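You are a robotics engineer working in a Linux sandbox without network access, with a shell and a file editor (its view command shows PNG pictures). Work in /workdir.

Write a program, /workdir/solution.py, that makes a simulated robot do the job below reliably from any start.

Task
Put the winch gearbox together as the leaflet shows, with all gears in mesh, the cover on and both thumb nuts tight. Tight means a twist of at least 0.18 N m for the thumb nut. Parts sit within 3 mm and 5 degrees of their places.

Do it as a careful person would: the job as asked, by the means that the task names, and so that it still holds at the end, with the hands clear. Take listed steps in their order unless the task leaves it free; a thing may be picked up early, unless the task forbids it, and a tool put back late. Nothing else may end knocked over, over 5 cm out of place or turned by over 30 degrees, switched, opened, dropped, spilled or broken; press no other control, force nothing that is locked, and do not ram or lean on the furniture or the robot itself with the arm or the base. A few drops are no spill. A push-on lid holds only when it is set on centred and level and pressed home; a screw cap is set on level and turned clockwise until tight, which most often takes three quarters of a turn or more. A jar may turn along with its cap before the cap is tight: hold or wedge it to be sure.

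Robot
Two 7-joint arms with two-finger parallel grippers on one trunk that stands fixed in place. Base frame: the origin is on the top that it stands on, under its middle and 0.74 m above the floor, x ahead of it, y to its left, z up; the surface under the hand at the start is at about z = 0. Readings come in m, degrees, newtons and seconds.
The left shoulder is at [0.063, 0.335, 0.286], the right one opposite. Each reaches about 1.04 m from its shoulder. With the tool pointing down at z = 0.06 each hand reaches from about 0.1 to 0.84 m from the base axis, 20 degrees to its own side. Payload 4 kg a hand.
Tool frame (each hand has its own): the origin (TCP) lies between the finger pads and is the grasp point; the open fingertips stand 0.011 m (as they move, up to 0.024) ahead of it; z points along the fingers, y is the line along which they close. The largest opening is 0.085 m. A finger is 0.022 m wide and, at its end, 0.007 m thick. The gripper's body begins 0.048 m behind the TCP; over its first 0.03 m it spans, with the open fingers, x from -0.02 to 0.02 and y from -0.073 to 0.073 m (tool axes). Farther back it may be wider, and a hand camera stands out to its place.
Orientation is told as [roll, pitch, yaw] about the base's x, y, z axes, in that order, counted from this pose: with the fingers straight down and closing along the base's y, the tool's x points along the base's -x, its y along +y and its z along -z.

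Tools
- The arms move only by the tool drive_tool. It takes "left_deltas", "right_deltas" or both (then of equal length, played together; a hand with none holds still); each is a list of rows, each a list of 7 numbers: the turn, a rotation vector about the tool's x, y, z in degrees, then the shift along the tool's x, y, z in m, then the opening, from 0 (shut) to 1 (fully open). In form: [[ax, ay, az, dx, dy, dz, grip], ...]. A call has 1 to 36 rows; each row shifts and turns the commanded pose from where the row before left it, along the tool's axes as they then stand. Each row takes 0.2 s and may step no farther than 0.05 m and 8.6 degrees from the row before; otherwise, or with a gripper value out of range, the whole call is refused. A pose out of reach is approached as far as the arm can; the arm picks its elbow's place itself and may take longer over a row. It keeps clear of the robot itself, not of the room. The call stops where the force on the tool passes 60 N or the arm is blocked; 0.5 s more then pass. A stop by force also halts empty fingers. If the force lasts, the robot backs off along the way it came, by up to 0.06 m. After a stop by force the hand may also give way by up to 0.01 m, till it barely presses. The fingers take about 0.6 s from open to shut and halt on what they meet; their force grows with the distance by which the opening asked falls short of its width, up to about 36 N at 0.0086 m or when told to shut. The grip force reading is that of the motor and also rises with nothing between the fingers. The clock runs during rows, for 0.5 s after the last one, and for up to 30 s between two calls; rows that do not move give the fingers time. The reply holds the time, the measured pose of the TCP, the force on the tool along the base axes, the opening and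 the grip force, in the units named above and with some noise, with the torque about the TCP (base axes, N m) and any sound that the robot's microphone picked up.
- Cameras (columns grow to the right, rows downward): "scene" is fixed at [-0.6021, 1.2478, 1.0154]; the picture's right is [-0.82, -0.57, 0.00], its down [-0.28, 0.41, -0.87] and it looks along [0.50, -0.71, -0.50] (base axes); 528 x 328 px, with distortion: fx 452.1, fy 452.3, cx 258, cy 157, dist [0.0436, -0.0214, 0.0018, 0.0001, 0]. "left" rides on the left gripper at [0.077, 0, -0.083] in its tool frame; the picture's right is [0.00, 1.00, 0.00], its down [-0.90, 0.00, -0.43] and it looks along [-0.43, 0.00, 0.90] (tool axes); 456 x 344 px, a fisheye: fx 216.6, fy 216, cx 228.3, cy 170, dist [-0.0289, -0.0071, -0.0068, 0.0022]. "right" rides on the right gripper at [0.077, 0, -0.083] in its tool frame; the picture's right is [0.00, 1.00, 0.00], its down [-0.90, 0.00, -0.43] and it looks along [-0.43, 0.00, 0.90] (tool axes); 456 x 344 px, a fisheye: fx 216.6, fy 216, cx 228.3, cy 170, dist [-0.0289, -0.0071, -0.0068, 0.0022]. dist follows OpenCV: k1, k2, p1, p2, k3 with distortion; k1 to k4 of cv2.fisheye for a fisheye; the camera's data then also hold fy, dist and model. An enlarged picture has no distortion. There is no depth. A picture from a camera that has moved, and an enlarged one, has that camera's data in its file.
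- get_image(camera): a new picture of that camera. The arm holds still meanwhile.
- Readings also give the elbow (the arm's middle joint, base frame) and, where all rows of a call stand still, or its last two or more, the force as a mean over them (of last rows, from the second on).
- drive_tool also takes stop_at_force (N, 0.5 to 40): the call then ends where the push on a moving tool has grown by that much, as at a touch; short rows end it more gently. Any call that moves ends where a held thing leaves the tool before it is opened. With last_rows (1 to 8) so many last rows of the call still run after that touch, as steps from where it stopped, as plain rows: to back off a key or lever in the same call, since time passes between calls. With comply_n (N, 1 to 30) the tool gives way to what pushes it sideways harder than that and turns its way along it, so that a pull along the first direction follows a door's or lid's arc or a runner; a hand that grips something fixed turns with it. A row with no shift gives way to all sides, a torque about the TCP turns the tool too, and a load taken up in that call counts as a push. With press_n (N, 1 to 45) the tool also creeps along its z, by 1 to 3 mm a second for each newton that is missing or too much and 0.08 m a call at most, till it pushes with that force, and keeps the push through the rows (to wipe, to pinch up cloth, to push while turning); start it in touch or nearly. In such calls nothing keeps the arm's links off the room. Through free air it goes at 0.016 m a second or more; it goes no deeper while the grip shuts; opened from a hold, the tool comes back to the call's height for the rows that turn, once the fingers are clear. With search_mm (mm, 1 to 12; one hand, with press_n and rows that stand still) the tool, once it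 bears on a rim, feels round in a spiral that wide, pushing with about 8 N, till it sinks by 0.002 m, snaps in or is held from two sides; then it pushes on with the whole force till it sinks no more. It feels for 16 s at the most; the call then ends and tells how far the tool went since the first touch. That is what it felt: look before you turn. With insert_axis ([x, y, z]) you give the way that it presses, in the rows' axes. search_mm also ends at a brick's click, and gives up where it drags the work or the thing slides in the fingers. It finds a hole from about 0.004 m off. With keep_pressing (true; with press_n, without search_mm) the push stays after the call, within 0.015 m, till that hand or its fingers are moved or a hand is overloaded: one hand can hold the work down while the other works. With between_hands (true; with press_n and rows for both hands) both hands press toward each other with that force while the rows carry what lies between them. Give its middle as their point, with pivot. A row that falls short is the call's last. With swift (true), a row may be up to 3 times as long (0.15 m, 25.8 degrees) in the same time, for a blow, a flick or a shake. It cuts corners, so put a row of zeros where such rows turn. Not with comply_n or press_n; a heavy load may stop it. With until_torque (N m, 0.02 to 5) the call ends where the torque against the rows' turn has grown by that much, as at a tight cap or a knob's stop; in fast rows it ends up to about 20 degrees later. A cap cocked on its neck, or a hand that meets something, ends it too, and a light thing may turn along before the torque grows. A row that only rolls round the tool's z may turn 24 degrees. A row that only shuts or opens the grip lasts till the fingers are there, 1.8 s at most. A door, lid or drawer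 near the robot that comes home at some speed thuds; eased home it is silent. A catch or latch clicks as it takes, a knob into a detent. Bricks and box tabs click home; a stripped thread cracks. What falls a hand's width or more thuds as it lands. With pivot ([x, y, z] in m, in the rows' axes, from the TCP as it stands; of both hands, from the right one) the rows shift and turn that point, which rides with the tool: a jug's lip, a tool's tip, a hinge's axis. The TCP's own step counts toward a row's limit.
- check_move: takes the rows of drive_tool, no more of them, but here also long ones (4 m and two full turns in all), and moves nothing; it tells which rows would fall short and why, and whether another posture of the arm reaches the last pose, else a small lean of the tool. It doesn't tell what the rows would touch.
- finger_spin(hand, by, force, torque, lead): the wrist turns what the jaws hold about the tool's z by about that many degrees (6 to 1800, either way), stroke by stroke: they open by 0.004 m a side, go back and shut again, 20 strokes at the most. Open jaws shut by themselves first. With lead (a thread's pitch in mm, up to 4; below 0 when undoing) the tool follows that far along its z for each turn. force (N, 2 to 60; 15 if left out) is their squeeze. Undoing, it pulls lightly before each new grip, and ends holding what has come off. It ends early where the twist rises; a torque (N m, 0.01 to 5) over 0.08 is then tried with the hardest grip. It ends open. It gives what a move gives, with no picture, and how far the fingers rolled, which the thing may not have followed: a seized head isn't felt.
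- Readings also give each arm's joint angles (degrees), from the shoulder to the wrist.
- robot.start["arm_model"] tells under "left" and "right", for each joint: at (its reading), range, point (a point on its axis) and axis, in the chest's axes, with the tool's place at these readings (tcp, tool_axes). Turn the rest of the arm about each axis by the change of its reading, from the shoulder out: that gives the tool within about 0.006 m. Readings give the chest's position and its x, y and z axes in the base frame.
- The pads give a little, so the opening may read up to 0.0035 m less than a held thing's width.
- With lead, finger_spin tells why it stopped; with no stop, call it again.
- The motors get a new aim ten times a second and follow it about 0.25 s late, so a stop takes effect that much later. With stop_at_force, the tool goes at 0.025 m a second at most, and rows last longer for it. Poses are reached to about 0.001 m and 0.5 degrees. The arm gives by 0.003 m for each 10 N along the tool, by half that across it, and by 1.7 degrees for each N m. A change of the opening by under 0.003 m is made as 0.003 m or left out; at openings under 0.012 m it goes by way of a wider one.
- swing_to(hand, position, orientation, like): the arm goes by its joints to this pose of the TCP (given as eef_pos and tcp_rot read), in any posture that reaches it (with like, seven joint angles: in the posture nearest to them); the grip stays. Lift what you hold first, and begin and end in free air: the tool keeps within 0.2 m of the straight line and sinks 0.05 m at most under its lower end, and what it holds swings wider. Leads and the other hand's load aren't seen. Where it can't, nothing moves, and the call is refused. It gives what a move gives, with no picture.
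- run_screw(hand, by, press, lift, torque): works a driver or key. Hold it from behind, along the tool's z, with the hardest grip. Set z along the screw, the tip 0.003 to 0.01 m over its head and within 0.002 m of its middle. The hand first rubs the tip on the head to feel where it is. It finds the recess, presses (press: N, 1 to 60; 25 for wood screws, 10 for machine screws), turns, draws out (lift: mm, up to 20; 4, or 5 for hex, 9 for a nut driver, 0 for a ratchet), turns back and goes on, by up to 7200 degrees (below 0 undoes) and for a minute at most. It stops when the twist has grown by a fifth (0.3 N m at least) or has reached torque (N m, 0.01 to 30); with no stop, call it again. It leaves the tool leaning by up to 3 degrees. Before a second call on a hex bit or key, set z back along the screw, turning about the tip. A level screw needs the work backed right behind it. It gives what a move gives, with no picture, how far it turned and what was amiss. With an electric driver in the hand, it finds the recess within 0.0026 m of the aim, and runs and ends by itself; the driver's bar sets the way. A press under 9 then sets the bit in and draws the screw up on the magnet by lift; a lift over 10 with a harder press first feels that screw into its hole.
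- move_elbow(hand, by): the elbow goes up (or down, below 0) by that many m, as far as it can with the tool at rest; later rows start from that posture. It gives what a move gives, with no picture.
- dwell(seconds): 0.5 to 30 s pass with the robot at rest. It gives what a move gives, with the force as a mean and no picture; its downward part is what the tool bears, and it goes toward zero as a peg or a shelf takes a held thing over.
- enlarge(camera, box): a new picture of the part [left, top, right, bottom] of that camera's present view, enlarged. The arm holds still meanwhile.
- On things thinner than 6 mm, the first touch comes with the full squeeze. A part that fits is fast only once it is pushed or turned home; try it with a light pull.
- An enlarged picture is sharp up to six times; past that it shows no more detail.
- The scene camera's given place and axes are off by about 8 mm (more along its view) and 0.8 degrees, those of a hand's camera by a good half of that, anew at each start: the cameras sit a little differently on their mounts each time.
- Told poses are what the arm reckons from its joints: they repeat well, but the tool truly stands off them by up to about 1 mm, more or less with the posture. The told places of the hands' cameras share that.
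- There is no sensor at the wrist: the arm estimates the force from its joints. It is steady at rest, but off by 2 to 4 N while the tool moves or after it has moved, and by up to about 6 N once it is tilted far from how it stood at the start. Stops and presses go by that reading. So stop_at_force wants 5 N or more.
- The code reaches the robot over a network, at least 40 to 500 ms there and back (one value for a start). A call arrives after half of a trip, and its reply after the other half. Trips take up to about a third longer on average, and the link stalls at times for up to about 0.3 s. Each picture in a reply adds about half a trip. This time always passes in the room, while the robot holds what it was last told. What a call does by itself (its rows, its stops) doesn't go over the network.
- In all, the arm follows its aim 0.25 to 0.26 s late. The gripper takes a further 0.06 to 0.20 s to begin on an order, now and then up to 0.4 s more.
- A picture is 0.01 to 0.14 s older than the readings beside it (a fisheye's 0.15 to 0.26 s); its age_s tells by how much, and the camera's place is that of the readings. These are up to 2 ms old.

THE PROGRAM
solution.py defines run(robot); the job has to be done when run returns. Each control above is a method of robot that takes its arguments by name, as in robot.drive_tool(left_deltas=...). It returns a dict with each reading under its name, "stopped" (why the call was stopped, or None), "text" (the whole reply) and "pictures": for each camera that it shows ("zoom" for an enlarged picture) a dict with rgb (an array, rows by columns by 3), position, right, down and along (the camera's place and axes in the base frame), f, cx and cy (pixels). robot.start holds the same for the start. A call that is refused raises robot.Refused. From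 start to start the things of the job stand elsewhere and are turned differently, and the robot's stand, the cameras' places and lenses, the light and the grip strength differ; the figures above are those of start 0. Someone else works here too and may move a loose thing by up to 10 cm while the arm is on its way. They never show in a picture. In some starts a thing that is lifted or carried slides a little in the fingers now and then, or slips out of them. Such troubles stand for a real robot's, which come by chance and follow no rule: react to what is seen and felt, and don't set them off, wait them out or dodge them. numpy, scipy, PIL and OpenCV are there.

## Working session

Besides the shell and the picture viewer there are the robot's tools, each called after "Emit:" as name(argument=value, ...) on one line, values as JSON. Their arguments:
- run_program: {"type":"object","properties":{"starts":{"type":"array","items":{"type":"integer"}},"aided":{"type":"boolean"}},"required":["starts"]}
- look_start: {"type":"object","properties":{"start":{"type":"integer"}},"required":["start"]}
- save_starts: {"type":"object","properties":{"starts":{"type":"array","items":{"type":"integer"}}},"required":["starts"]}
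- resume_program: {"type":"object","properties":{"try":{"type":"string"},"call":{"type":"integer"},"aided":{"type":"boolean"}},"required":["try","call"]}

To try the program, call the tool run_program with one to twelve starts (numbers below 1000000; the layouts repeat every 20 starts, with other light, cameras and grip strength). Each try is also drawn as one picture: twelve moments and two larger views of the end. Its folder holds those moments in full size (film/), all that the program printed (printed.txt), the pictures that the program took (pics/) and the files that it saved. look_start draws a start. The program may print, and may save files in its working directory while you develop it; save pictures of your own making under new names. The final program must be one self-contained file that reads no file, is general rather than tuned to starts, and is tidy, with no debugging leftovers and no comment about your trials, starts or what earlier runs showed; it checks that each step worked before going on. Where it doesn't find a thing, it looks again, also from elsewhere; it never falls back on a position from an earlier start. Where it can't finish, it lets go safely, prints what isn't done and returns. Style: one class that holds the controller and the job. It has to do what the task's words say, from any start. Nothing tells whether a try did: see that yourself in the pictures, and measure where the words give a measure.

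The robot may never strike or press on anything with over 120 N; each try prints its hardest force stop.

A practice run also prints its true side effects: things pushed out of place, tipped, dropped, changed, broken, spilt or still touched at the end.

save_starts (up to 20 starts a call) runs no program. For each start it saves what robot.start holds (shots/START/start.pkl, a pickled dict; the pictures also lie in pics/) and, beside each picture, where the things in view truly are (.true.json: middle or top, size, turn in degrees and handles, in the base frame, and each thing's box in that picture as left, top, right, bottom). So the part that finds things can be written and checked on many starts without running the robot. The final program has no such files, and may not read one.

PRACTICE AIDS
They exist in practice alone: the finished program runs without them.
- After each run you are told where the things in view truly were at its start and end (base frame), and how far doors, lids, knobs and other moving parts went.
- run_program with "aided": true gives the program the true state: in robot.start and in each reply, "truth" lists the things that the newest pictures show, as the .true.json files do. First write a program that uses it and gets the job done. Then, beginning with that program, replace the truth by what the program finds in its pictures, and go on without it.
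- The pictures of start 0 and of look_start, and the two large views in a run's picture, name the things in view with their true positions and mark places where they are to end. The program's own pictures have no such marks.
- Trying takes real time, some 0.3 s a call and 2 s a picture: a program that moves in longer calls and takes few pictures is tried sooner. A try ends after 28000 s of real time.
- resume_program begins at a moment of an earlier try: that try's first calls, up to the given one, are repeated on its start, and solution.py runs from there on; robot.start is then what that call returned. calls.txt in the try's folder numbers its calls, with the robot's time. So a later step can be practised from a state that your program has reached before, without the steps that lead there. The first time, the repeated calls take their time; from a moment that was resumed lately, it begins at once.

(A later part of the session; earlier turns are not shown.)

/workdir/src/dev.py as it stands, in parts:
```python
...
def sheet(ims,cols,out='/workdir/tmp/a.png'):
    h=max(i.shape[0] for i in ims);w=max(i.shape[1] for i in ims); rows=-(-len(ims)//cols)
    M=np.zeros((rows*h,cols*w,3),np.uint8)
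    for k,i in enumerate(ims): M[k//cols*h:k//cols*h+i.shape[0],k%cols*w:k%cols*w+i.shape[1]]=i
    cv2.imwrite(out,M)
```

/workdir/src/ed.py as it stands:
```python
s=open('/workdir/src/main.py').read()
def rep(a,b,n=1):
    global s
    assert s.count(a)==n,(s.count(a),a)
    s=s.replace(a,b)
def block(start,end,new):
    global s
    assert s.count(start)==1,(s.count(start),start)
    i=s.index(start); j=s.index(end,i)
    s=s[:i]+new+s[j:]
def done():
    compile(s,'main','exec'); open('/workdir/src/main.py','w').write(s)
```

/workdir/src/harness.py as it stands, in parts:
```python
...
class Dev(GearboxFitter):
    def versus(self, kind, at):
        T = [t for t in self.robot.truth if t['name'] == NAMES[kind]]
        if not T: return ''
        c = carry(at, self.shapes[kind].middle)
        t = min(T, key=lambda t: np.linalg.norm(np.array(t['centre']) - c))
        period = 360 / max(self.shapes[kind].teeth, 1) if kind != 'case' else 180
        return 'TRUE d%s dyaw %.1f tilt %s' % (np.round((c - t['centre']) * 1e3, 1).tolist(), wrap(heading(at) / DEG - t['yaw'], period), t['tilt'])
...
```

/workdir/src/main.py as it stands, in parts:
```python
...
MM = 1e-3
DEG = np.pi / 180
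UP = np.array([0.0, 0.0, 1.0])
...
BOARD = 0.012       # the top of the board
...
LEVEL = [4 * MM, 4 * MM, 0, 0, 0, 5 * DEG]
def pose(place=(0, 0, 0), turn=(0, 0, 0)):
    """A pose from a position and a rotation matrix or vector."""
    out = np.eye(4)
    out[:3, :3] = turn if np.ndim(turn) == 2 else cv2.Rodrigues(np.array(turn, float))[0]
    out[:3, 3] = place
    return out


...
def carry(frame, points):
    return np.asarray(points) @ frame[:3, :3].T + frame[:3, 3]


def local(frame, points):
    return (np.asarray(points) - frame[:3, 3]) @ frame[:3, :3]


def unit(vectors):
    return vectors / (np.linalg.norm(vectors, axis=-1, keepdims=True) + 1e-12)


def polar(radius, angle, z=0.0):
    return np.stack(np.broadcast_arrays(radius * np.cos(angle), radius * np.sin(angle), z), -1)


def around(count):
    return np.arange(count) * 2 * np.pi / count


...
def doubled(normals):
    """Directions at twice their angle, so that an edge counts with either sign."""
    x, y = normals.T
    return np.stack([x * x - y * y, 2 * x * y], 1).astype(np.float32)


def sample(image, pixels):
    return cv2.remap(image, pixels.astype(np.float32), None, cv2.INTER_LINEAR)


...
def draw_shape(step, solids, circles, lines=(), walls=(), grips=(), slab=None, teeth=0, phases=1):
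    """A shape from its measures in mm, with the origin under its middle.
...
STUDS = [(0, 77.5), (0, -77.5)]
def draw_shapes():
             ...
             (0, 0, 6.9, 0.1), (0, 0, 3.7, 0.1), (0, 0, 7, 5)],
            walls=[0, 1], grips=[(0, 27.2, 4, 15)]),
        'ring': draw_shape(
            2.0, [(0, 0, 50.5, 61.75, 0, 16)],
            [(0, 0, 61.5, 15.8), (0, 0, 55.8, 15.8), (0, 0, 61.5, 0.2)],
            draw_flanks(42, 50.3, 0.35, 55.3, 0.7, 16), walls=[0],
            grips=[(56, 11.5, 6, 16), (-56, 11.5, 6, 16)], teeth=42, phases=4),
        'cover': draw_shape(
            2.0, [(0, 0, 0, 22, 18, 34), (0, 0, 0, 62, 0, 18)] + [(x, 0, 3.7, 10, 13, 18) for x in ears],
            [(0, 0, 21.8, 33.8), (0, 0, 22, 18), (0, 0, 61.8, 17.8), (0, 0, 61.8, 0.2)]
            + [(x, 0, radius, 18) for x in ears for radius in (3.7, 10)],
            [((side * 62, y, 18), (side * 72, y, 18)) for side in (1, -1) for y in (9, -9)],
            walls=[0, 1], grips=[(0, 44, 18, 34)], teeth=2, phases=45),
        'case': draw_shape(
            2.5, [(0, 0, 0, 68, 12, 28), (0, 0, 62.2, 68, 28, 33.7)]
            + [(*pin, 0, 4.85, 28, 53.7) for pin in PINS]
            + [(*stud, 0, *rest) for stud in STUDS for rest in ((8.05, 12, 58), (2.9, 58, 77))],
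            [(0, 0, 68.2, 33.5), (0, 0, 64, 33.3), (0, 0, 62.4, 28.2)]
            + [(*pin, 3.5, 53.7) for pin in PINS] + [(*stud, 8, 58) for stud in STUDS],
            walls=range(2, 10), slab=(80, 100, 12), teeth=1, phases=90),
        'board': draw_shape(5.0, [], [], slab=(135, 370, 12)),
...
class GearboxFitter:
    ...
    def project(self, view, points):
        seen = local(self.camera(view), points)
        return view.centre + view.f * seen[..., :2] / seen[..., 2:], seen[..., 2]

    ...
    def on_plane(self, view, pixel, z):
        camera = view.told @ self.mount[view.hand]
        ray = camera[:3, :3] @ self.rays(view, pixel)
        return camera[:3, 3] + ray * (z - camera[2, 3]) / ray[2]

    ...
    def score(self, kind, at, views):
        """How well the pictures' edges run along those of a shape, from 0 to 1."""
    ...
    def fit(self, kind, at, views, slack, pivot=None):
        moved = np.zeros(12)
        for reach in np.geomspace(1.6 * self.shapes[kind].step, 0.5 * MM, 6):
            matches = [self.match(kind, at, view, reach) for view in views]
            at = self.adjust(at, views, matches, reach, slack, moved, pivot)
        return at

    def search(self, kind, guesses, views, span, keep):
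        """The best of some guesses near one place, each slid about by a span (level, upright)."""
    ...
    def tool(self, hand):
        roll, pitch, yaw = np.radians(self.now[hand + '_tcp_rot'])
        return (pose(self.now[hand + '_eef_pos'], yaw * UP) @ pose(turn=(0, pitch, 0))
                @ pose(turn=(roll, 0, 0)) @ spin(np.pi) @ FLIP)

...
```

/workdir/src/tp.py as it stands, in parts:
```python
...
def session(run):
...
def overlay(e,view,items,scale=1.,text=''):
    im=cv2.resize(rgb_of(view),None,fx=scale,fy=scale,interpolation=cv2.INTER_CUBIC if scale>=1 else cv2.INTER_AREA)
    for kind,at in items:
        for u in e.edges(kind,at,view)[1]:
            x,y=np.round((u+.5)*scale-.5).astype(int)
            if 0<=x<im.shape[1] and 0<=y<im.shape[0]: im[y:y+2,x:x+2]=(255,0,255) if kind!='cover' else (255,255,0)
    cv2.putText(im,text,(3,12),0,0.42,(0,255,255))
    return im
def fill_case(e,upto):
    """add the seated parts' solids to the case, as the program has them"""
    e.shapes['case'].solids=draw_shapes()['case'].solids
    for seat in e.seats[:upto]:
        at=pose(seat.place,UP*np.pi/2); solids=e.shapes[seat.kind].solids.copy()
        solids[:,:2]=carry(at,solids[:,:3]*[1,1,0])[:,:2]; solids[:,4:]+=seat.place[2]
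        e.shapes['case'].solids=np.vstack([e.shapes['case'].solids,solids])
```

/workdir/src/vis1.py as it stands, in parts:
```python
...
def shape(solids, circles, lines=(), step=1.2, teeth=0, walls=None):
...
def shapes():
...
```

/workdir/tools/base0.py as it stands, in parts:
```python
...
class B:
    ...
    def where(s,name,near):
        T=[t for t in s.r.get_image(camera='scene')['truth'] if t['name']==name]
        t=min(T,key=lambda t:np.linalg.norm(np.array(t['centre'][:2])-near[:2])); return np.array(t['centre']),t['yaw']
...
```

View /workdir/tmp/a.png

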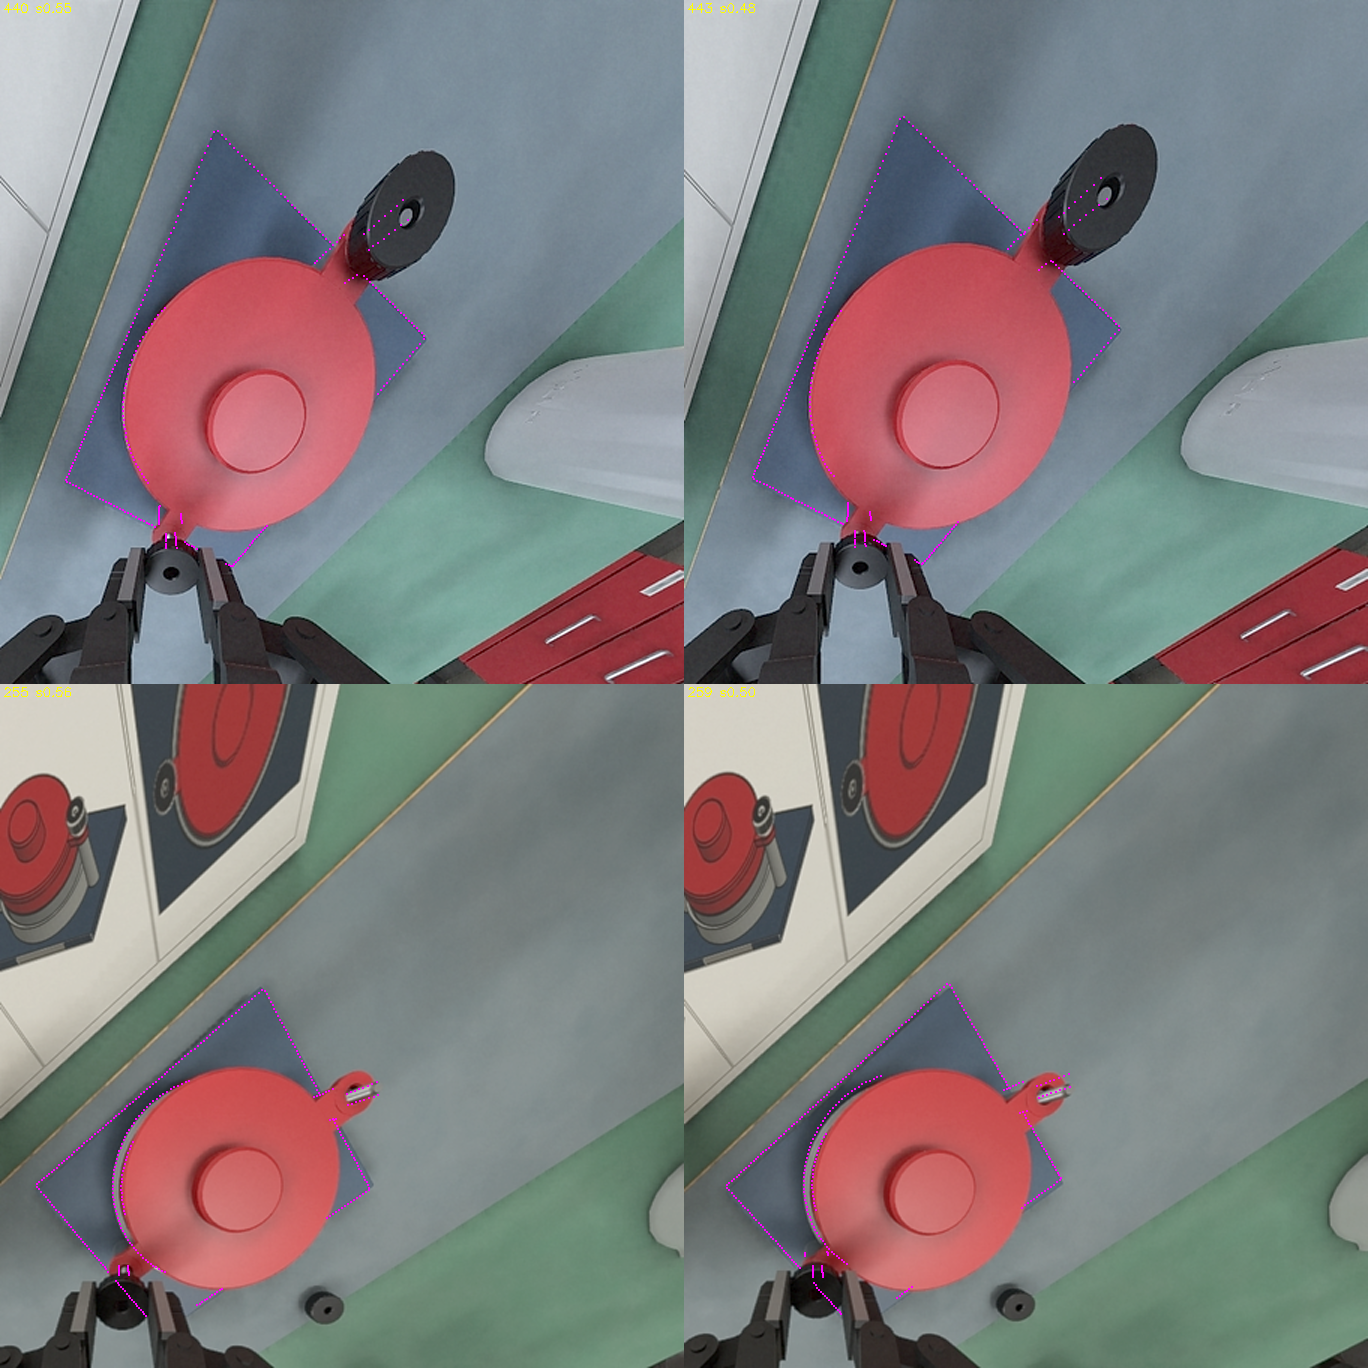

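```bash
cd /workdir/src; cat > v4.py <<'E'
from tp import *
ims=[]
for run,ns in (('019_start58',(439,442,311,314)),('019_start46',(254,258,289,293))):
    e,C,view=session(run); fill_case(e,6)
    for n in ns:
        while C[n][0]!='enlarge': n-=1
        v=view(n); print(n,v.image.shape,v.f)
        ims.append(overlay(e,v,[],min(1.5,400/max(v.image.shape[:2])),'%d'%(n)))
sheet(ims,4)
E
python3 v4.py
```

```text
439 (456, 456, 3) 1126.9
442 (456, 456, 3) 1111.2
311 (456, 456, 3) 169.8
314 (456, 456, 3) 168.4
254 (456, 456, 3) 1227.6
258 (456, 456, 3) 1227.6
289 (456, 456, 3) 1246.9
293 (456, 456, 3) 1246.9
```

View /workdir/tmp/a.png

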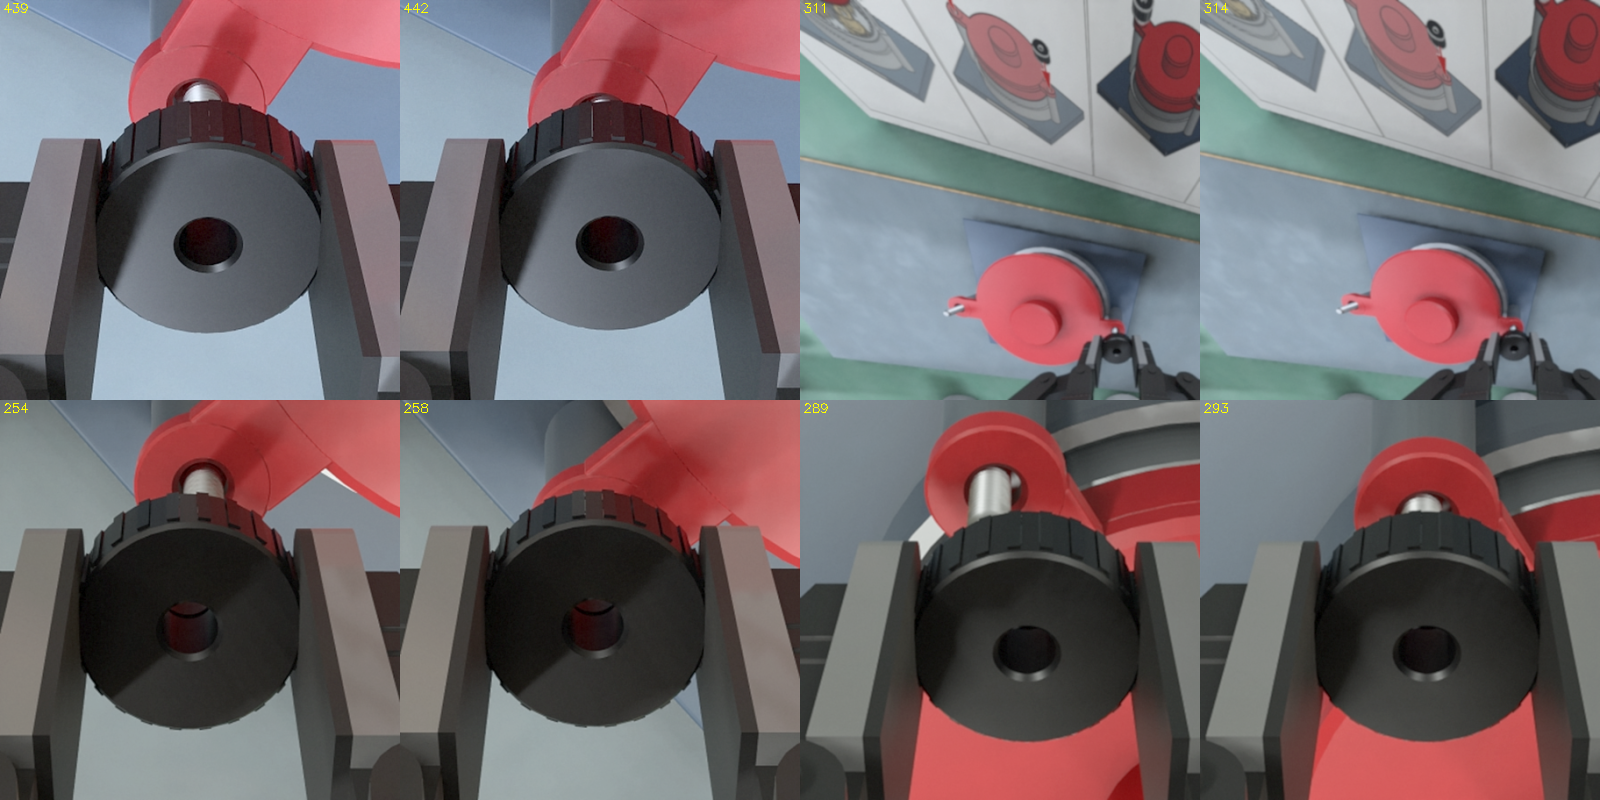

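```bash
cd /workdir/src; cat > v5.py <<'E'
from tp import *
R=np.arange(2.5,11.6,0.1); Z=np.arange(10,20.1,0.25); tot=np.zeros((len(Z),len(R))); cnt=tot.copy(); ims=[]
for s in (40,42,43,46,50,55,56,57):
    run='019_start%d'%s; e,C,view=session(run)
    L=[l for l in open('/workdir/runs/%s/log.txt'%run) if 'best in_hand cover' in l][:2]
    for l in L:
        n=int(l.split()[0]); V=[view(k) for k in (n-2,n-1,n)]
        m=re.search(r'cover \[(\S+) (\S+) (\S+) h(\S+) ',l); at=pose([float(m[k]) for k in (1,2,3)],UP*float(m[4])*DEG)
        at=e.fit('cover',at,V,[3*MM]*3+[2*DEG]*3)
        for v in V[1:]:
            mid=e.on_plane(v,np.array(v.image.shape[1::-1])/2,at[2,3]+0.018); x=77.5*np.sign(local(at,mid)[0])
            a=around(60)
            for i,z in enumerate(Z):
                P=(polar(R[:,None],a,z)+[x,0,0])*MM; u=e.project(v,carry(at,P))[0]; t=e.project(v,carry(at,P+polar(1e-4,a+np.pi/2)))[0]-u
                nn=unit(t)[...,::-1]*[1,-1]; f=sample(v.field,u)
                tot[i]+=(f*doubled(nn.reshape(-1,2)).reshape(f.shape)).sum(2).mean(1); cnt[i]+=1
    ims.append(overlay(e,V[1],[('cover',at)],0.85))
S=tot/cnt
pk=(S==cv2.dilate(S,np.ones((5,5))))&(S>0.2)
for i,j in zip(*np.where(pk)): print('r %.1f z %.2f s %.2f'%(R[j],Z[i],S[i,j]))
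sheet(ims,4)
E
python3 v5.py
```

```text
r 9.7 z 12.25 s 0.23
r 4.7 z 12.75 s 0.24
r 10.3 z 13.50 s 0.27
r 6.7 z 14.75 s 0.23
r 8.2 z 15.75 s 0.21
r 7.7 z 16.00 s 0.24
r 3.9 z 17.75 s 0.64
r 10.3 z 18.50 s 0.74
r 4.6 z 19.00 s 0.48
```

View /workdir/tmp/a.png

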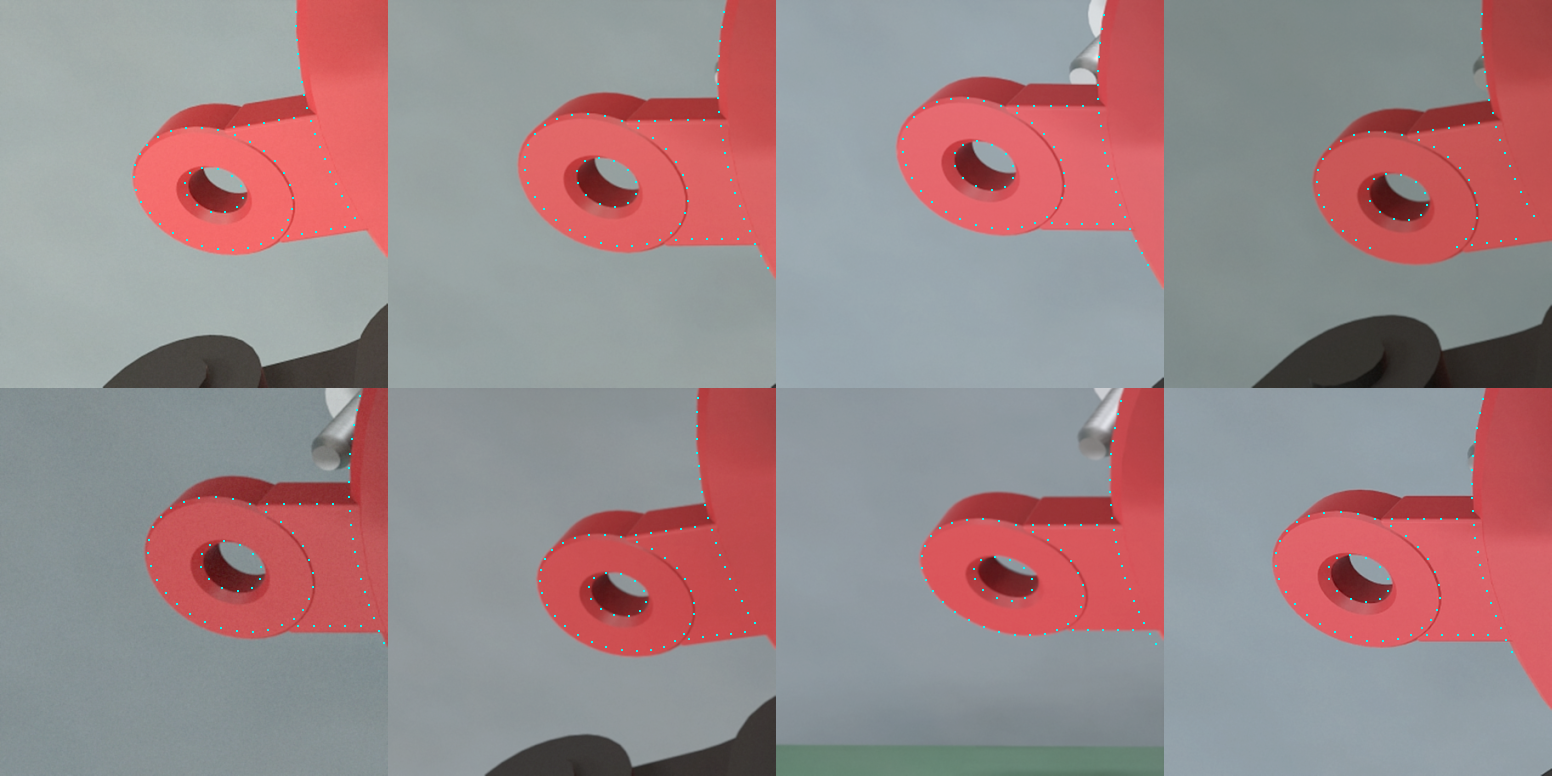

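```bash
cd /workdir/src; cat > v6.py <<'E'
from tp import *
sets=[]
for s in (40,42,43,46,50,55,56,57):
    run='019_start%d'%s; e,C,view=session(run)
    for l in [l for l in open('/workdir/runs/%s/log.txt'%run) if 'best in_hand cover' in l][:1]:
        n=int(l.split()[0]); V=[view(k) for k in (n-2,n-1,n)]
        m=re.search(r'cover \[(\S+) (\S+) (\S+) h(\S+) ',l); at=pose([float(m[k]) for k in (1,2,3)],UP*float(m[4])*DEG)
        sets.append([e,V,at])
    del C
P=dict(br=10.4,bz=18.5,hr=3.8,hz=17.4,cr=4.9,aw=9.3,az=18,b0=13,a0=13,R=61.8,Rz=17.8,R0=0.2,kr=21.8,kz=33.8,kb=22,ex=77.5)
def shape(p):
    p=Record(**p); ears=(p.ex,-p.ex)
    return draw_shape(2.0,[(0,0,0,22,18,34),(0,0,0,62,0,18)]+[(x,0,p.hr,p.br,p.b0,p.bz) for x in ears],
      [(0,0,p.kr,p.kz),(0,0,p.kb,18),(0,0,p.R,p.Rz),(0,0,p.R,p.R0)]+[(x,0,r,z) for x in ears for r,z in ((p.hr,p.hz),(p.cr,p.bz),(p.br,p.bz))],
      [((side*62,y,p.az),(side*72,y,p.az)) for side in (1,-1) for y in (p.aw,-p.aw)],walls=[0,1],grips=[(0,44,18,34)],teeth=2,phases=45)
def total(p,refit=False):
    sh=shape(p); out=[]
    for st in sets:
        e,V,at=st; e.shapes['cover']=sh
        if refit: st[2]=at=e.fit('cover',at,V,[3*MM]*3+[2*DEG]*3)
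        out.append([e.score('cover',at,[v]) for v in V])
    return np.mean(out,0)
for it in range(5):
    print(total(P,True).round(3),{k:round(v,2) for k,v in P.items()},flush=True)
    for k in ('br','bz','hr','hz','cr','aw','az','R','Rz','kr','kz','kb','ex'):
        ds=np.array([-.4,-.2,-.1,0,.1,.2,.4]); sc=[total({**P,k:P[k]+d}).mean() for d in ds]; P[k]+=ds[np.argmax(sc)]
print(total(P,True).round(3),{k:round(v,2) for k,v in P.items()})
for e,V,at in sets: print(e.versus('cover',at),[round(e.score('cover',at,[v]),2) for v in V])
sheet([overlay(e,V[k],[('cover',at)],0.85) for e,V,at in sets[:4] for k in (0,2)],4)
E
time python3 v6.py
```

```text
[0.616 0.696 0.644] {'br': 10.4, 'bz': 18.5, 'hr': 3.8, 'hz': 17.4, 'cr': 4.9, 'aw': 9.3, 'az': 18, 'b0': 13, 'a0': 13, 'R': 61.8, 'Rz': 17.8, 'R0': 0.2, 'kr': 21.8, 'kz': 33.8, 'kb': 22, 'ex': 77.5}
[0.709 0.749 0.699] {'br': np.float64(10.4), 'bz': np.float64(18.6), 'hr': np.float64(3.9), 'hz': np.float64(17.5), 'cr': np.float64(4.8), 'aw': np.float64(9.5), 'az': np.float64(18.2), 'b0': 13, 'a0': 13, 'R': np.float64(61.8), 'Rz': np.float64(17.7), 'R0': 0.2, 'kr': np.float64(21.4), 'kz': np.float64(33.4), 'kb': np.float64(21.9), 'ex': np.float64(77.4)}
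[0.741 0.828 0.756] {'br': np.float64(10.4), 'bz': np.float64(18.6), 'hr': np.float64(3.9), 'hz': np.float64(17.6), 'cr': np.float64(4.8), 'aw': np.float64(9.5), 'az': np.float64(18.3), 'b0': 13, 'a0': 13, 'R': np.float64(61.7), 'Rz': np.float64(17.3), 'R0': 0.2, 'kr': np.float64(21.0), 'kz': np.float64(33.0), 'kb': np.float64(21.9), 'ex': np.float64(77.4)}
[0.744 0.845 0.78 ] {'br': np.float64(10.4), 'bz': np.float64(18.6), 'hr': np.float64(3.8), 'hz': np.float64(17.7), 'cr': np.float64(4.8), 'aw': np.float64(9.5), 'az': np.float64(18.4), 'b0': 13, 'a0': 13, 'R': np.float64(61.7), 'Rz': np.float64(17.2), 'R0': 0.2, 'kr': np.float64(20.6), 'kz': np.float64(32.6), 'kb': np.float64(21.9), 'ex': np.float64(77.3)}
[0.745 0.841 0.779] {'br': np.float64(10.4), 'bz': np.float64(18.6), 'hr': np.float64(3.8), 'hz': np.float64(17.8), 'cr': np.float64(4.8), 'aw': np.float64(9.5), 'az': np.float64(18.4), 'b0': 13, 'a0': 13, 'R': np.float64(61.7), 'Rz': np.float64(17.2), 'R0': 0.2, 'kr': np.float64(20.2), 'kz': np.float64(32.2), 'kb': np.float64(21.9), 'ex': np.float64(77.3)}
[0.748 0.851 0.794] {'br': np.float64(10.4), 'bz': np.float64(18.7), 'hr': np.float64(3.8), 'hz': np.float64(17.8), 'cr': np.float64(4.8), 'aw': np.float64(9.5), 'az': np.float64(18.4), 'b0': 13, 'a0': 13, 'R': np.float64(61.7), 'Rz': np.float64(17.2), 'R0': 0.2, 'kr': np.float64(19.8), 'kz': np.float64(31.8), 'kb': np.float64(21.9), 'ex': np.float64(77.2)}
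TRUE d[-2.1, 1.0, 0.7] dyaw -0.4 tilt 0 [0.75, 0.87, 0.84]
TRUE d[-1.4, 0.9, 0.4] dyaw 0.3 tilt 0 [0.74, 0.87, 0.83]
TRUE d[-1.3, 0.2, 0.7] dyaw -0.1 tilt 0 [0.74, 0.89, 0.84]
TRUE d[-0.9, 1.5, -0.3] dyaw 0.3 tilt 0 [0.81, 0.85, 0.85]
TRUE d[-0.7, 2.3, -0.7] dyaw -0.3 tilt 0 [0.64, 0.8, 0.64]
TRUE d[0.1, 2.1, -0.4] dyaw -0.4 tilt 0 [0.76, 0.81, 0.82]
TRUE d[-1.1, 0.8, 0.7] dyaw 0.1 tilt 0 [0.79, 0.87, 0.74]
TRUE d[0.3, -0.6, 0.4] dyaw -0.2 tilt 0 [0.75, 0.86, 0.79]
real	0m30.439s
user	0m29.629s
sys	0m0.427s
```

View /workdir/tmp/a.png

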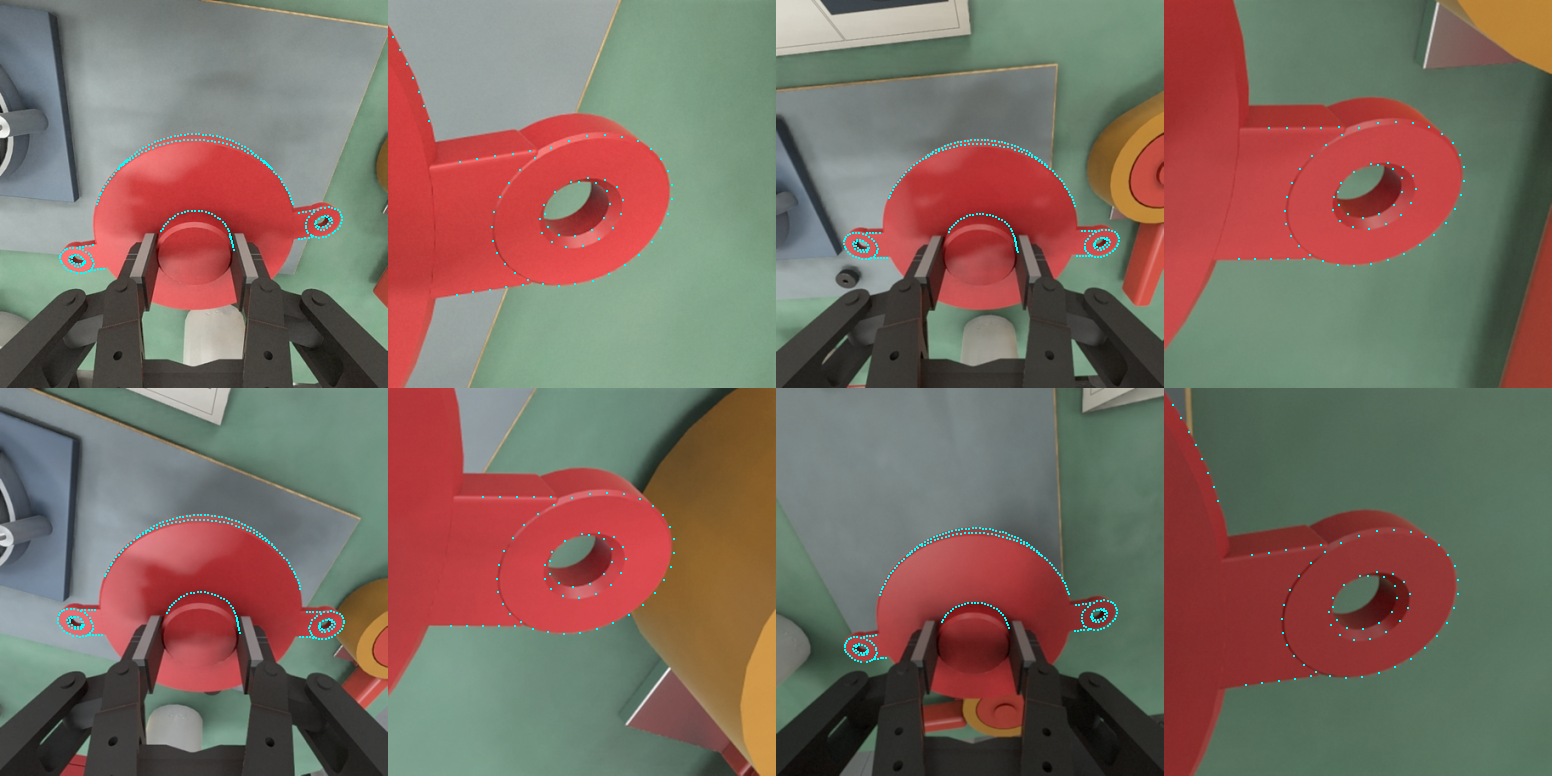

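```bash
cd /workdir/src; python3 - <<'E'
from ed import *
rep("""            2.0, [(0, 0, 0, 22, 18, 34), (0, 0, 0, 62, 0, 18)] + [(x, 0, 3.7, 10, 13, 18) for x in ears],
            [(0, 0, 21.8, 33.8), (0, 0, 22, 18), (0, 0, 61.8, 17.8), (0, 0, 61.8, 0.2)]
            + [(x, 0, radius, 18) for x in ears for radius in (3.7, 10)],
            [((side * 62, y, 18), (side * 72, y, 18)) for side in (1, -1) for y in (9, -9)],
""","""            2.0, [(0, 0, 0, 22, 18, 34), (0, 0, 0, 62, 0, 18)] + [(x, 0, 3.8, 10.4, 13, 18.5) for x in ears],
            [(0, 0, 21.8, 33.8), (0, 0, 22, 18), (0, 0, 61.8, 17.8), (0, 0, 61.8, 0.2)]
            + [(x, 0, *circle) for x in ears for circle in ((3.8, 17.5), (4.8, 18.5), (10.4, 18.5))],
            [((side * 62, y, 18), (side * 72, y, 18)) for side in (1, -1) for y in (9.5, -9.5)],
""")
done()
E
cat > v7.py <<'E'
from tp import *
import copy
res={}
for s in (40,42,43,46,48,55,56,57,58):
    run='019_start%d'%s; e,C,view=session(run); L=open('/workdir/runs/%s/log.txt'%run).read().split('\n')
    fill_case(e,6); plain=e.shapes['case']; cov=e.shapes['cover']; F=pose((0,0,0.045),UP*np.pi/2)
    merged=copy.copy(plain); merged.points=np.vstack([plain.points,carry(F,cov.points)]); merged.tangents=np.vstack([plain.tangents,cov.tangents@F[:3,:3].T])
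    last=None
    for l in L:
        m=re.search(r'best in_hand nut \[(\S+) (\S+) (\S+) h(\S+) t(\S+)\] s(\S+) TRUE d\[(.*?)\]',l)
        if m: last=(int(l.split()[0]),np.array(m.groups()[:3],float),np.array(m[7].split(','),float),float(m[5]))
        m=re.search(r'best check_case case \[(\S+) (\S+) \S+ h(\S+) ',l)
        if m and last and int(l.split()[0])==last[0]+1 and last[3]<5:
            n=last[0]; z,w=view(n),view(n+1); nut=pose(last[1]); at=pose((float(m[1]),float(m[2]),BOARD),UP*float(m[3])*DEG)
            for v in (z,w): v.blockers.append((nut,e.shapes['nut'].solids))
            t=[t for t in w.truth if t['name']=='winch gear case'][0]
            k=np.argmin([np.linalg.norm(carry(at,np.array([*p,77])*MM)-last[1]) for p in STUDS]); S=np.array([*STUDS[k],77])*MM
            true=np.array([*t['centre'][:2],0])+[0,0.0775*np.sign((carry(at,S)-at[:3,3])[1]),0]
            row=[]
            FREE=[4*MM,4*MM,3*MM,0,0,5*DEG]; TILT=[4*MM,4*MM,3*MM,.5*DEG,.5*DEG,5*DEG]
            for lab,sh,V,sl in (('now',plain,[w],LEVEL),('free',plain,[w],FREE),('mlevel',merged,[w],LEVEL),('mfree',merged,[w],FREE),('mtilt',merged,[w],TILT),('zlevel',merged,[w,z],LEVEL),('zfree',merged,[w,z],FREE),('ztilt',merged,[w,z],TILT)):
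                e.shapes['case']=sh; a=e.fit('case',at,V,sl)
                d=(carry(a,S)-true)*1e3-last[2]; d[2]=0; d=(d@w.tool[:3,:3])[:2]
                res.setdefault(lab,[]).append([*d,(a[2,3]-BOARD)*1e3,e.score('case',a,[w])]); row.append('%s(%4.1f %4.1f z%4.1f)'%(lab[:2],*d,(a[2,3]-BOARD)*1e3))
            print(s,n,w.hand[0],'dz%.1f'%last[2][2],' '.join(row))
for k,v in res.items(): v=np.array(v); print(k,'mean',v.mean(0).round(2),'sd',v.std(0).round(2),'max',np.abs(v[:,:2]).max(0).round(1),'min score',v[:,3].min().round(2))
E
time python3 v7.py
```

```text
40 252 r dz0.5 no( 0.8  0.6 z 0.0) fr( 1.0  0.5 z 0.8) ml( 0.9  0.5 z 0.0) mf( 1.0  0.5 z 0.2) mt( 1.3  0.3 z 0.4) zl( 0.9  0.1 z 0.0) zf( 1.3  0.2 z 0.5) zt( 1.6  0.2 z 0.9)
40 255 r dz0.4 no( 0.1  0.7 z 0.0) fr( 0.3  0.6 z 0.7) ml( 0.2  0.6 z 0.0) mf( 0.3  0.6 z 0.2) mt( 0.6  0.4 z 0.4) zl(-0.0 -0.1 z 0.0) zf( 0.5  0.2 z 0.3) zt( 0.9  0.2 z 0.8)
40 386 l dz0.8 no(-0.8 -0.1 z 0.0) fr(-0.7  0.0 z 0.3) ml(-0.5 -0.4 z 0.0) mf(-0.5 -0.4 z-0.1) mt(-0.4 -0.7 z-0.4) zl(-0.5 -0.3 z 0.0) zf(-0.5 -0.3 z-0.1) zt(-0.6 -0.7 z-0.4)
40 389 l dz0.3 no(-0.2 -0.3 z 0.0) fr(-0.1  0.0 z 0.8) ml(-0.1 -0.3 z 0.0) mf(-0.0 -0.2 z 0.2) mt( 0.2 -0.5 z-0.0) zl( 0.2 -0.3 z 0.0) zf( 0.2 -0.3 z 0.0) zt( 0.0 -0.6 z-0.2)
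42 239 r dz0.4 no( 0.6  1.3 z 0.0) fr( 0.8  1.2 z 0.9) ml( 0.8  1.4 z 0.0) mf( 0.8  1.4 z 0.0) mt( 1.5  1.4 z 0.9) zl( 0.5  1.1 z 0.0) zf( 0.8  1.2 z 0.7) zt( 0.7  1.5 z 0.9)
42 242 r dz0.6 no( 0.4  1.0 z 0.0) fr( 0.6  0.8 z 1.4) ml( 0.6  1.1 z 0.0) mf( 0.6  1.1 z 0.4) mt( 1.3  1.1 z 1.1) zl( 0.2  0.6 z 0.0) zf( 0.7  0.7 z 1.0) zt( 0.9  0.9 z 1.3)
42 331 r dz1.1 no( 1.0 -0.3 z 0.0) fr( 1.0 -0.3 z 2.5) ml( 1.1 -0.1 z 0.0) mf( 1.6  0.3 z 0.7) mt( 1.7  0.8 z 0.6) zl( 0.4 -0.1 z 0.0) zf( 0.8  0.0 z 1.1) zt( 1.0 -0.0 z 0.8)
42 334 r dz0.5 no( 0.9 -0.4 z 0.0) fr( 1.1 -0.8 z 2.5) ml( 1.4 -0.5 z 0.0) mf( 1.4 -0.5 z 0.5) mt( 1.9  0.3 z 0.5) zl( 0.5 -0.4 z 0.0) zf( 1.0 -0.4 z 1.1) zt( 1.1 -0.4 z 0.8)
43 280 r dz-0.0 no( 0.7  1.2 z 0.0) fr( 0.9  1.1 z 1.1) ml( 0.9  1.3 z 0.0) mf( 0.8  1.3 z-0.3) mt( 1.7  1.5 z 0.5) zl( 0.8  1.1 z 0.0) zf( 0.9  1.2 z 0.8) zt( 0.9  1.5 z 1.0)
43 283 r dz0.3 no( 0.9  0.6 z 0.0) fr( 1.1  0.5 z 0.9) ml( 1.1  0.7 z 0.0) mf( 1.1  0.7 z-0.3) mt( 2.0  0.8 z 0.5) zl( 1.2  0.5 z 0.0) zf( 1.2  0.4 z 0.7) zt( 1.5  0.7 z 1.1)
43 373 r dz0.7 no( 1.4 -0.6 z 0.0) fr( 1.1 -0.4 z 1.9) ml( 1.4 -0.2 z 0.0) mf( 1.5 -0.2 z 0.3) mt( 1.8  0.5 z 0.3) zl( 0.9 -0.3 z 0.0) zf( 1.1 -0.3 z 0.5) zt( 1.4 -0.2 z 0.4)
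43 376 r dz0.7 no( 1.1 -0.3 z 0.0) fr( 0.8 -0.0 z 1.9) ml( 1.2  0.2 z 0.0) mf( 1.3  0.3 z 0.3) mt( 1.6  0.9 z 0.2) zl( 0.3 -0.2 z 0.0) zf( 0.5 -0.1 z 0.5) zt( 0.8 -0.0 z 0.4)
46 254 l dz1.4 no( 3.7 -0.8 z 0.0) fr( 1.6  0.3 z 3.1) ml( 2.1  0.4 z 0.0) mf( 2.7 -1.0 z 2.2) mt( 2.1 -0.7 z 1.7) zl( 0.8  1.0 z 0.0) zf( 1.3  0.9 z 1.3) zt( 1.2  0.8 z 1.4)
46 258 l dz1.5 no( 4.6 -0.2 z 0.0) fr( 2.9 -1.4 z 2.9) ml( 2.9 -0.7 z 0.0) mf( 2.6 -2.2 z 2.5) mt( 1.5 -1.8 z 2.6) zl( 1.2 -0.7 z 0.0) zf( 1.8 -0.7 z 1.6) zt( 3.3  0.1 z 3.0)
46 261 l dz1.9 no( 4.9  0.1 z 0.0) fr( 3.3 -1.0 z 3.0) ml( 3.3 -1.0 z 0.0) mf( 2.8 -1.7 z 2.8) mt( 1.6 -1.2 z 2.8) zl( 1.5 -0.4 z 0.0) zf( 2.1 -0.4 z 1.7) zt( 2.8 -0.2 z 2.8)
46 289 r dz-0.2 no( 0.9  0.4 z 0.0) fr( 0.9  0.4 z-0.2) ml( 1.0  0.6 z 0.0) mf( 0.8  0.5 z-0.6) mt( 1.0  1.0 z-0.5) zl( 0.5  0.6 z 0.0) zf( 0.7  0.6 z 0.2) zt( 0.9  0.7 z 0.6)
46 293 r dz-0.1 no( 0.1  0.4 z 0.0) fr( 0.1  0.5 z-0.1) ml( 0.3  0.9 z 0.0) mf( 0.4  1.0 z 0.3) mt( 0.5  1.1 z 1.1) zl(-0.1  0.9 z 0.0) zf( 0.0  0.9 z 0.4) zt( 0.1  1.0 z 1.2)
48 435 r dz0.2 no( 0.4  0.8 z 0.0) fr( 0.6  0.7 z 1.0) ml( 0.3  0.8 z 0.0) mf( 0.6  0.8 z 0.6) mt( 0.6  0.8 z 0.6) zl( 0.2  0.5 z 0.0) zf( 0.6  0.6 z 0.7) zt( 0.6  0.6 z 0.7)
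48 438 r dz0.3 no( 0.2  0.6 z 0.0) fr( 0.5  0.3 z 1.5) ml( 0.2  0.6 z 0.0) mf( 0.4  0.6 z 0.4) mt( 0.4  0.6 z 0.4) zl( 0.2  0.5 z 0.0) zf( 0.4  0.5 z 0.4) zt( 0.3  0.5 z 0.4)
55 284 r dz-0.5 no( 0.9  0.9 z 0.0) fr( 0.9  0.9 z 0.0) ml( 1.1  0.8 z 0.0) mf( 1.0  1.0 z-0.6) mt( 1.9  0.8 z 0.1) zl( 0.8  0.5 z 0.0) zf( 0.7  0.5 z-0.0) zt( 0.3  0.5 z-0.2)
55 287 r dz-0.6 no( 0.7  0.3 z 0.0) fr( 0.8  0.1 z 1.2) ml( 0.9  0.2 z 0.0) mf( 0.7  0.4 z-0.9) mt( 1.5  0.1 z-0.3) zl( 0.5 -0.2 z 0.0) zf( 0.3 -0.2 z-0.5) zt( 0.2 -0.3 z-0.5)
55 354 r dz-0.0 no( 1.7 -0.3 z 0.0) fr( 1.6 -0.2 z 1.2) ml( 1.8 -0.2 z 0.0) mf( 1.8 -0.2 z-0.1) mt( 2.2  0.1 z-0.3) zl( 1.2 -0.2 z 0.0) zf( 1.4 -0.2 z 0.3) zt( 1.6 -0.3 z 0.1)
55 357 r dz-0.8 no( 1.7 -0.2 z 0.0) fr( 1.6  0.1 z 1.3) ml( 2.1 -0.0 z 0.0) mf( 1.9 -0.2 z-0.3) mt( 2.2  0.2 z-0.6) zl( 1.3 -0.3 z 0.0) zf( 1.3 -0.3 z-0.1) zt( 1.9 -0.4 z-0.1)
56 278 r dz0.2 no( 0.1  0.7 z 0.0) fr( 0.1  0.7 z 0.0) ml( 0.2  0.8 z 0.0) mf( 0.8  1.1 z 0.7) mt( 0.9  1.2 z-0.1) zl( 0.6  0.9 z 0.0) zf( 0.3  0.9 z-0.2) zt( 0.7  1.4 z 0.6)
56 281 r dz-0.3 no( 0.6  0.5 z 0.0) fr( 0.6  0.5 z-0.0) ml( 0.7  0.7 z 0.0) mf( 2.0  1.6 z 1.5) mt( 1.8  1.2 z 1.3) zl( 0.9  0.6 z 0.0) zf( 1.7  0.9 z 1.3) zt( 1.2  1.2 z 0.6)
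56 370 r dz0.6 no( 1.4 -1.1 z 0.0) fr( 1.4 -1.1 z 1.3) ml( 1.6 -1.1 z 0.0) mf( 1.5 -1.2 z-0.2) mt( 2.2 -0.6 z-0.4) zl( 1.4 -1.0 z 0.0) zf( 1.5 -1.0 z 0.1) zt( 1.6 -0.9 z 0.2)
56 373 r dz0.1 no( 1.3 -0.7 z 0.0) fr( 1.3 -0.8 z 1.3) ml( 1.5 -0.8 z 0.0) mf( 1.5 -0.8 z 0.0) mt( 2.2 -0.2 z-0.2) zl( 1.2 -0.7 z 0.0) zf( 1.4 -0.7 z 0.3) zt( 1.4 -0.7 z 0.3)
57 259 r dz0.8 no( 0.5  1.2 z 0.0) fr( 0.7  0.8 z 2.0) ml( 0.7  1.3 z 0.0) mf( 0.7  1.2 z 0.1) mt( 1.7  1.3 z 0.1) zl( 0.5  0.9 z 0.0) zf( 0.9  0.9 z 0.8) zt( 1.2  0.8 z 0.6)
57 262 r dz0.8 no( 0.3  1.2 z 0.0) fr( 0.4  0.7 z 2.0) ml( 0.4  1.2 z 0.0) mf( 0.4  1.2 z 0.0) mt( 1.3  1.3 z 0.0) zl( 0.2  0.7 z 0.0) zf( 0.4  0.8 z 0.8) zt( 0.8  0.7 z 0.6)
57 334 r dz0.7 no( 1.6 -0.6 z 0.0) fr( 0.9 -0.3 z 2.4) ml( 2.1 -0.3 z 0.0) mf( 2.3  0.0 z 0.5) mt( 2.3  0.3 z 0.2) zl( 0.8 -0.5 z 0.0) zf( 1.2 -0.5 z 0.8) zt( 1.8 -0.5 z 0.7)
57 337 r dz0.8 no( 1.1 -0.7 z 0.0) fr( 0.5 -0.4 z 2.3) ml( 1.6 -0.3 z 0.0) mf( 1.9 -0.1 z 0.4) mt( 1.9  0.3 z 0.2) zl( 0.6 -0.4 z 0.0) zf( 1.1 -0.3 z 0.8) zt( 1.6 -0.4 z 0.3)
58 310 r dz0.1 no( 1.1  0.4 z 0.0) fr( 1.1  0.6 z 0.8) ml( 4.1  0.7 z 0.0) mf( 4.0  0.4 z-0.4) mt( 2.1  0.3 z-1.1) zl( 0.8  0.2 z 0.0) zf( 0.8  0.2 z-0.1) zt( 0.8  0.2 z-0.0)
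58 313 r dz-0.2 no( 0.9  0.2 z 0.0) fr( 0.9  0.3 z 0.7) ml( 1.3  0.1 z 0.0) mf( 1.6  0.1 z-0.2) mt( 2.0  0.2 z-0.9) zl( 0.9 -0.1 z 0.0) zf( 0.8 -0.1 z-0.2) zt( 0.7  0.0 z-0.1)
58 414 r dz-1.2 no( 2.6  0.9 z 0.0) fr( 2.9  0.6 z 1.9) ml( 2.6  1.0 z 0.0) mf( 2.6  1.0 z 0.0) mt( 3.0  0.9 z 0.6) zl( 2.5  0.9 z 0.0) zf( 2.5  0.9 z 0.0) zt( 2.4  1.0 z-0.1)
58 439 l dz0.4 no( 4.0 -0.2 z 0.0) fr( 2.2 -0.4 z 2.9) ml( 1.8 -1.0 z 0.0) mf( 2.1 -1.3 z 1.1) mt( 2.1 -1.9 z 1.1) zl( 1.3 -0.7 z 0.0) zf( 1.8 -0.7 z 1.0) zt( 1.6 -0.9 z 1.2)
58 442 l dz0.3 no( 3.9  0.1 z 0.0) fr( 2.0 -0.2 z 2.9) ml( 1.5 -0.9 z 0.0) mf( 1.9 -1.3 z 1.1) mt( 1.8 -1.8 z 1.2) zl( 1.2 -0.5 z 0.0) zf( 1.7 -0.6 z 1.0) zt( 1.5 -0.8 z 1.1)
58 450 l dz1.0 no( 3.5 -0.2 z 0.0) fr( 2.0 -0.4 z 2.2) ml( 1.9 -1.0 z 0.0) mf( 1.6 -1.5 z 1.0) mt( 1.4 -2.0 z 1.0) zl( 2.5 -0.8 z 0.0) zf( 1.7 -1.4 z 0.9) zt( 2.9 -0.8 z 0.4)
58 455 l dz1.4 no( 4.0  0.1 z 0.0) fr( 2.4 -0.1 z 2.3) ml( 2.3 -0.6 z 0.0) mf( 2.0 -1.1 z 1.1) mt( 1.7 -1.6 z 1.1) zl( 2.7 -0.4 z 0.0) zf( 2.8 -0.4 z 0.5) zt( 3.0 -0.0 z 0.5)
58 482 r dz-0.4 no( 0.6  0.5 z 0.0) fr( 0.7  0.3 z 1.1) ml( 0.7  0.5 z 0.0) mf( 0.7  0.6 z-0.2) mt( 1.5  0.7 z 0.2) zl( 0.7  0.5 z 0.0) zf( 0.7  0.5 z-0.1) zt( 1.3  0.8 z 0.7)
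58 485 r dz-0.0 no( 1.1  0.8 z 0.0) fr( 1.2  0.5 z 1.7) ml( 1.2  0.9 z 0.0) mf( 1.2  0.9 z-0.1) mt( 1.9  1.1 z 0.1) zl( 1.2  0.9 z 0.0) zf( 1.2  0.8 z 0.0) zt( 1.8  1.1 z 0.8)
now mean [1.39 0.21 0.   0.67] sd [1.37 0.63 0.   0.07] max [4.9 1.3] min score 0.52
free mean [1.1  0.13 1.46 0.72] sd [0.82 0.6  0.92 0.06] max [3.3 1.4] min score 0.59
mlevel mean [1.29 0.19 0.   0.7 ] sd [0.92 0.73 0.   0.05] max [4.1 1.4] min score 0.6
mfree mean [1.36 0.12 0.37 0.71] sd [0.88 0.96 0.79 0.05] max [4.  2.2] min score 0.62
mtilt mean [1.56 0.22 0.42 0.73] sd [0.66 0.99 0.81 0.05] max [3. 2.] min score 0.64
zlevel mean [0.84 0.11 0.   0.69] sd [0.67 0.6  0.   0.05] max [2.7 1.1] min score 0.6
zfree mean [1.04 0.12 0.53 0.7 ] sd [0.65 0.65 0.52 0.05] max [2.8 1.4] min score 0.61
ztilt mean [1.24 0.21 0.64 0.7 ] sd [0.82 0.7  0.71 0.05] max [3.3 1.5] min score 0.61
real	0m31.565s
user	0m30.649s
sys	0m0.417s
```

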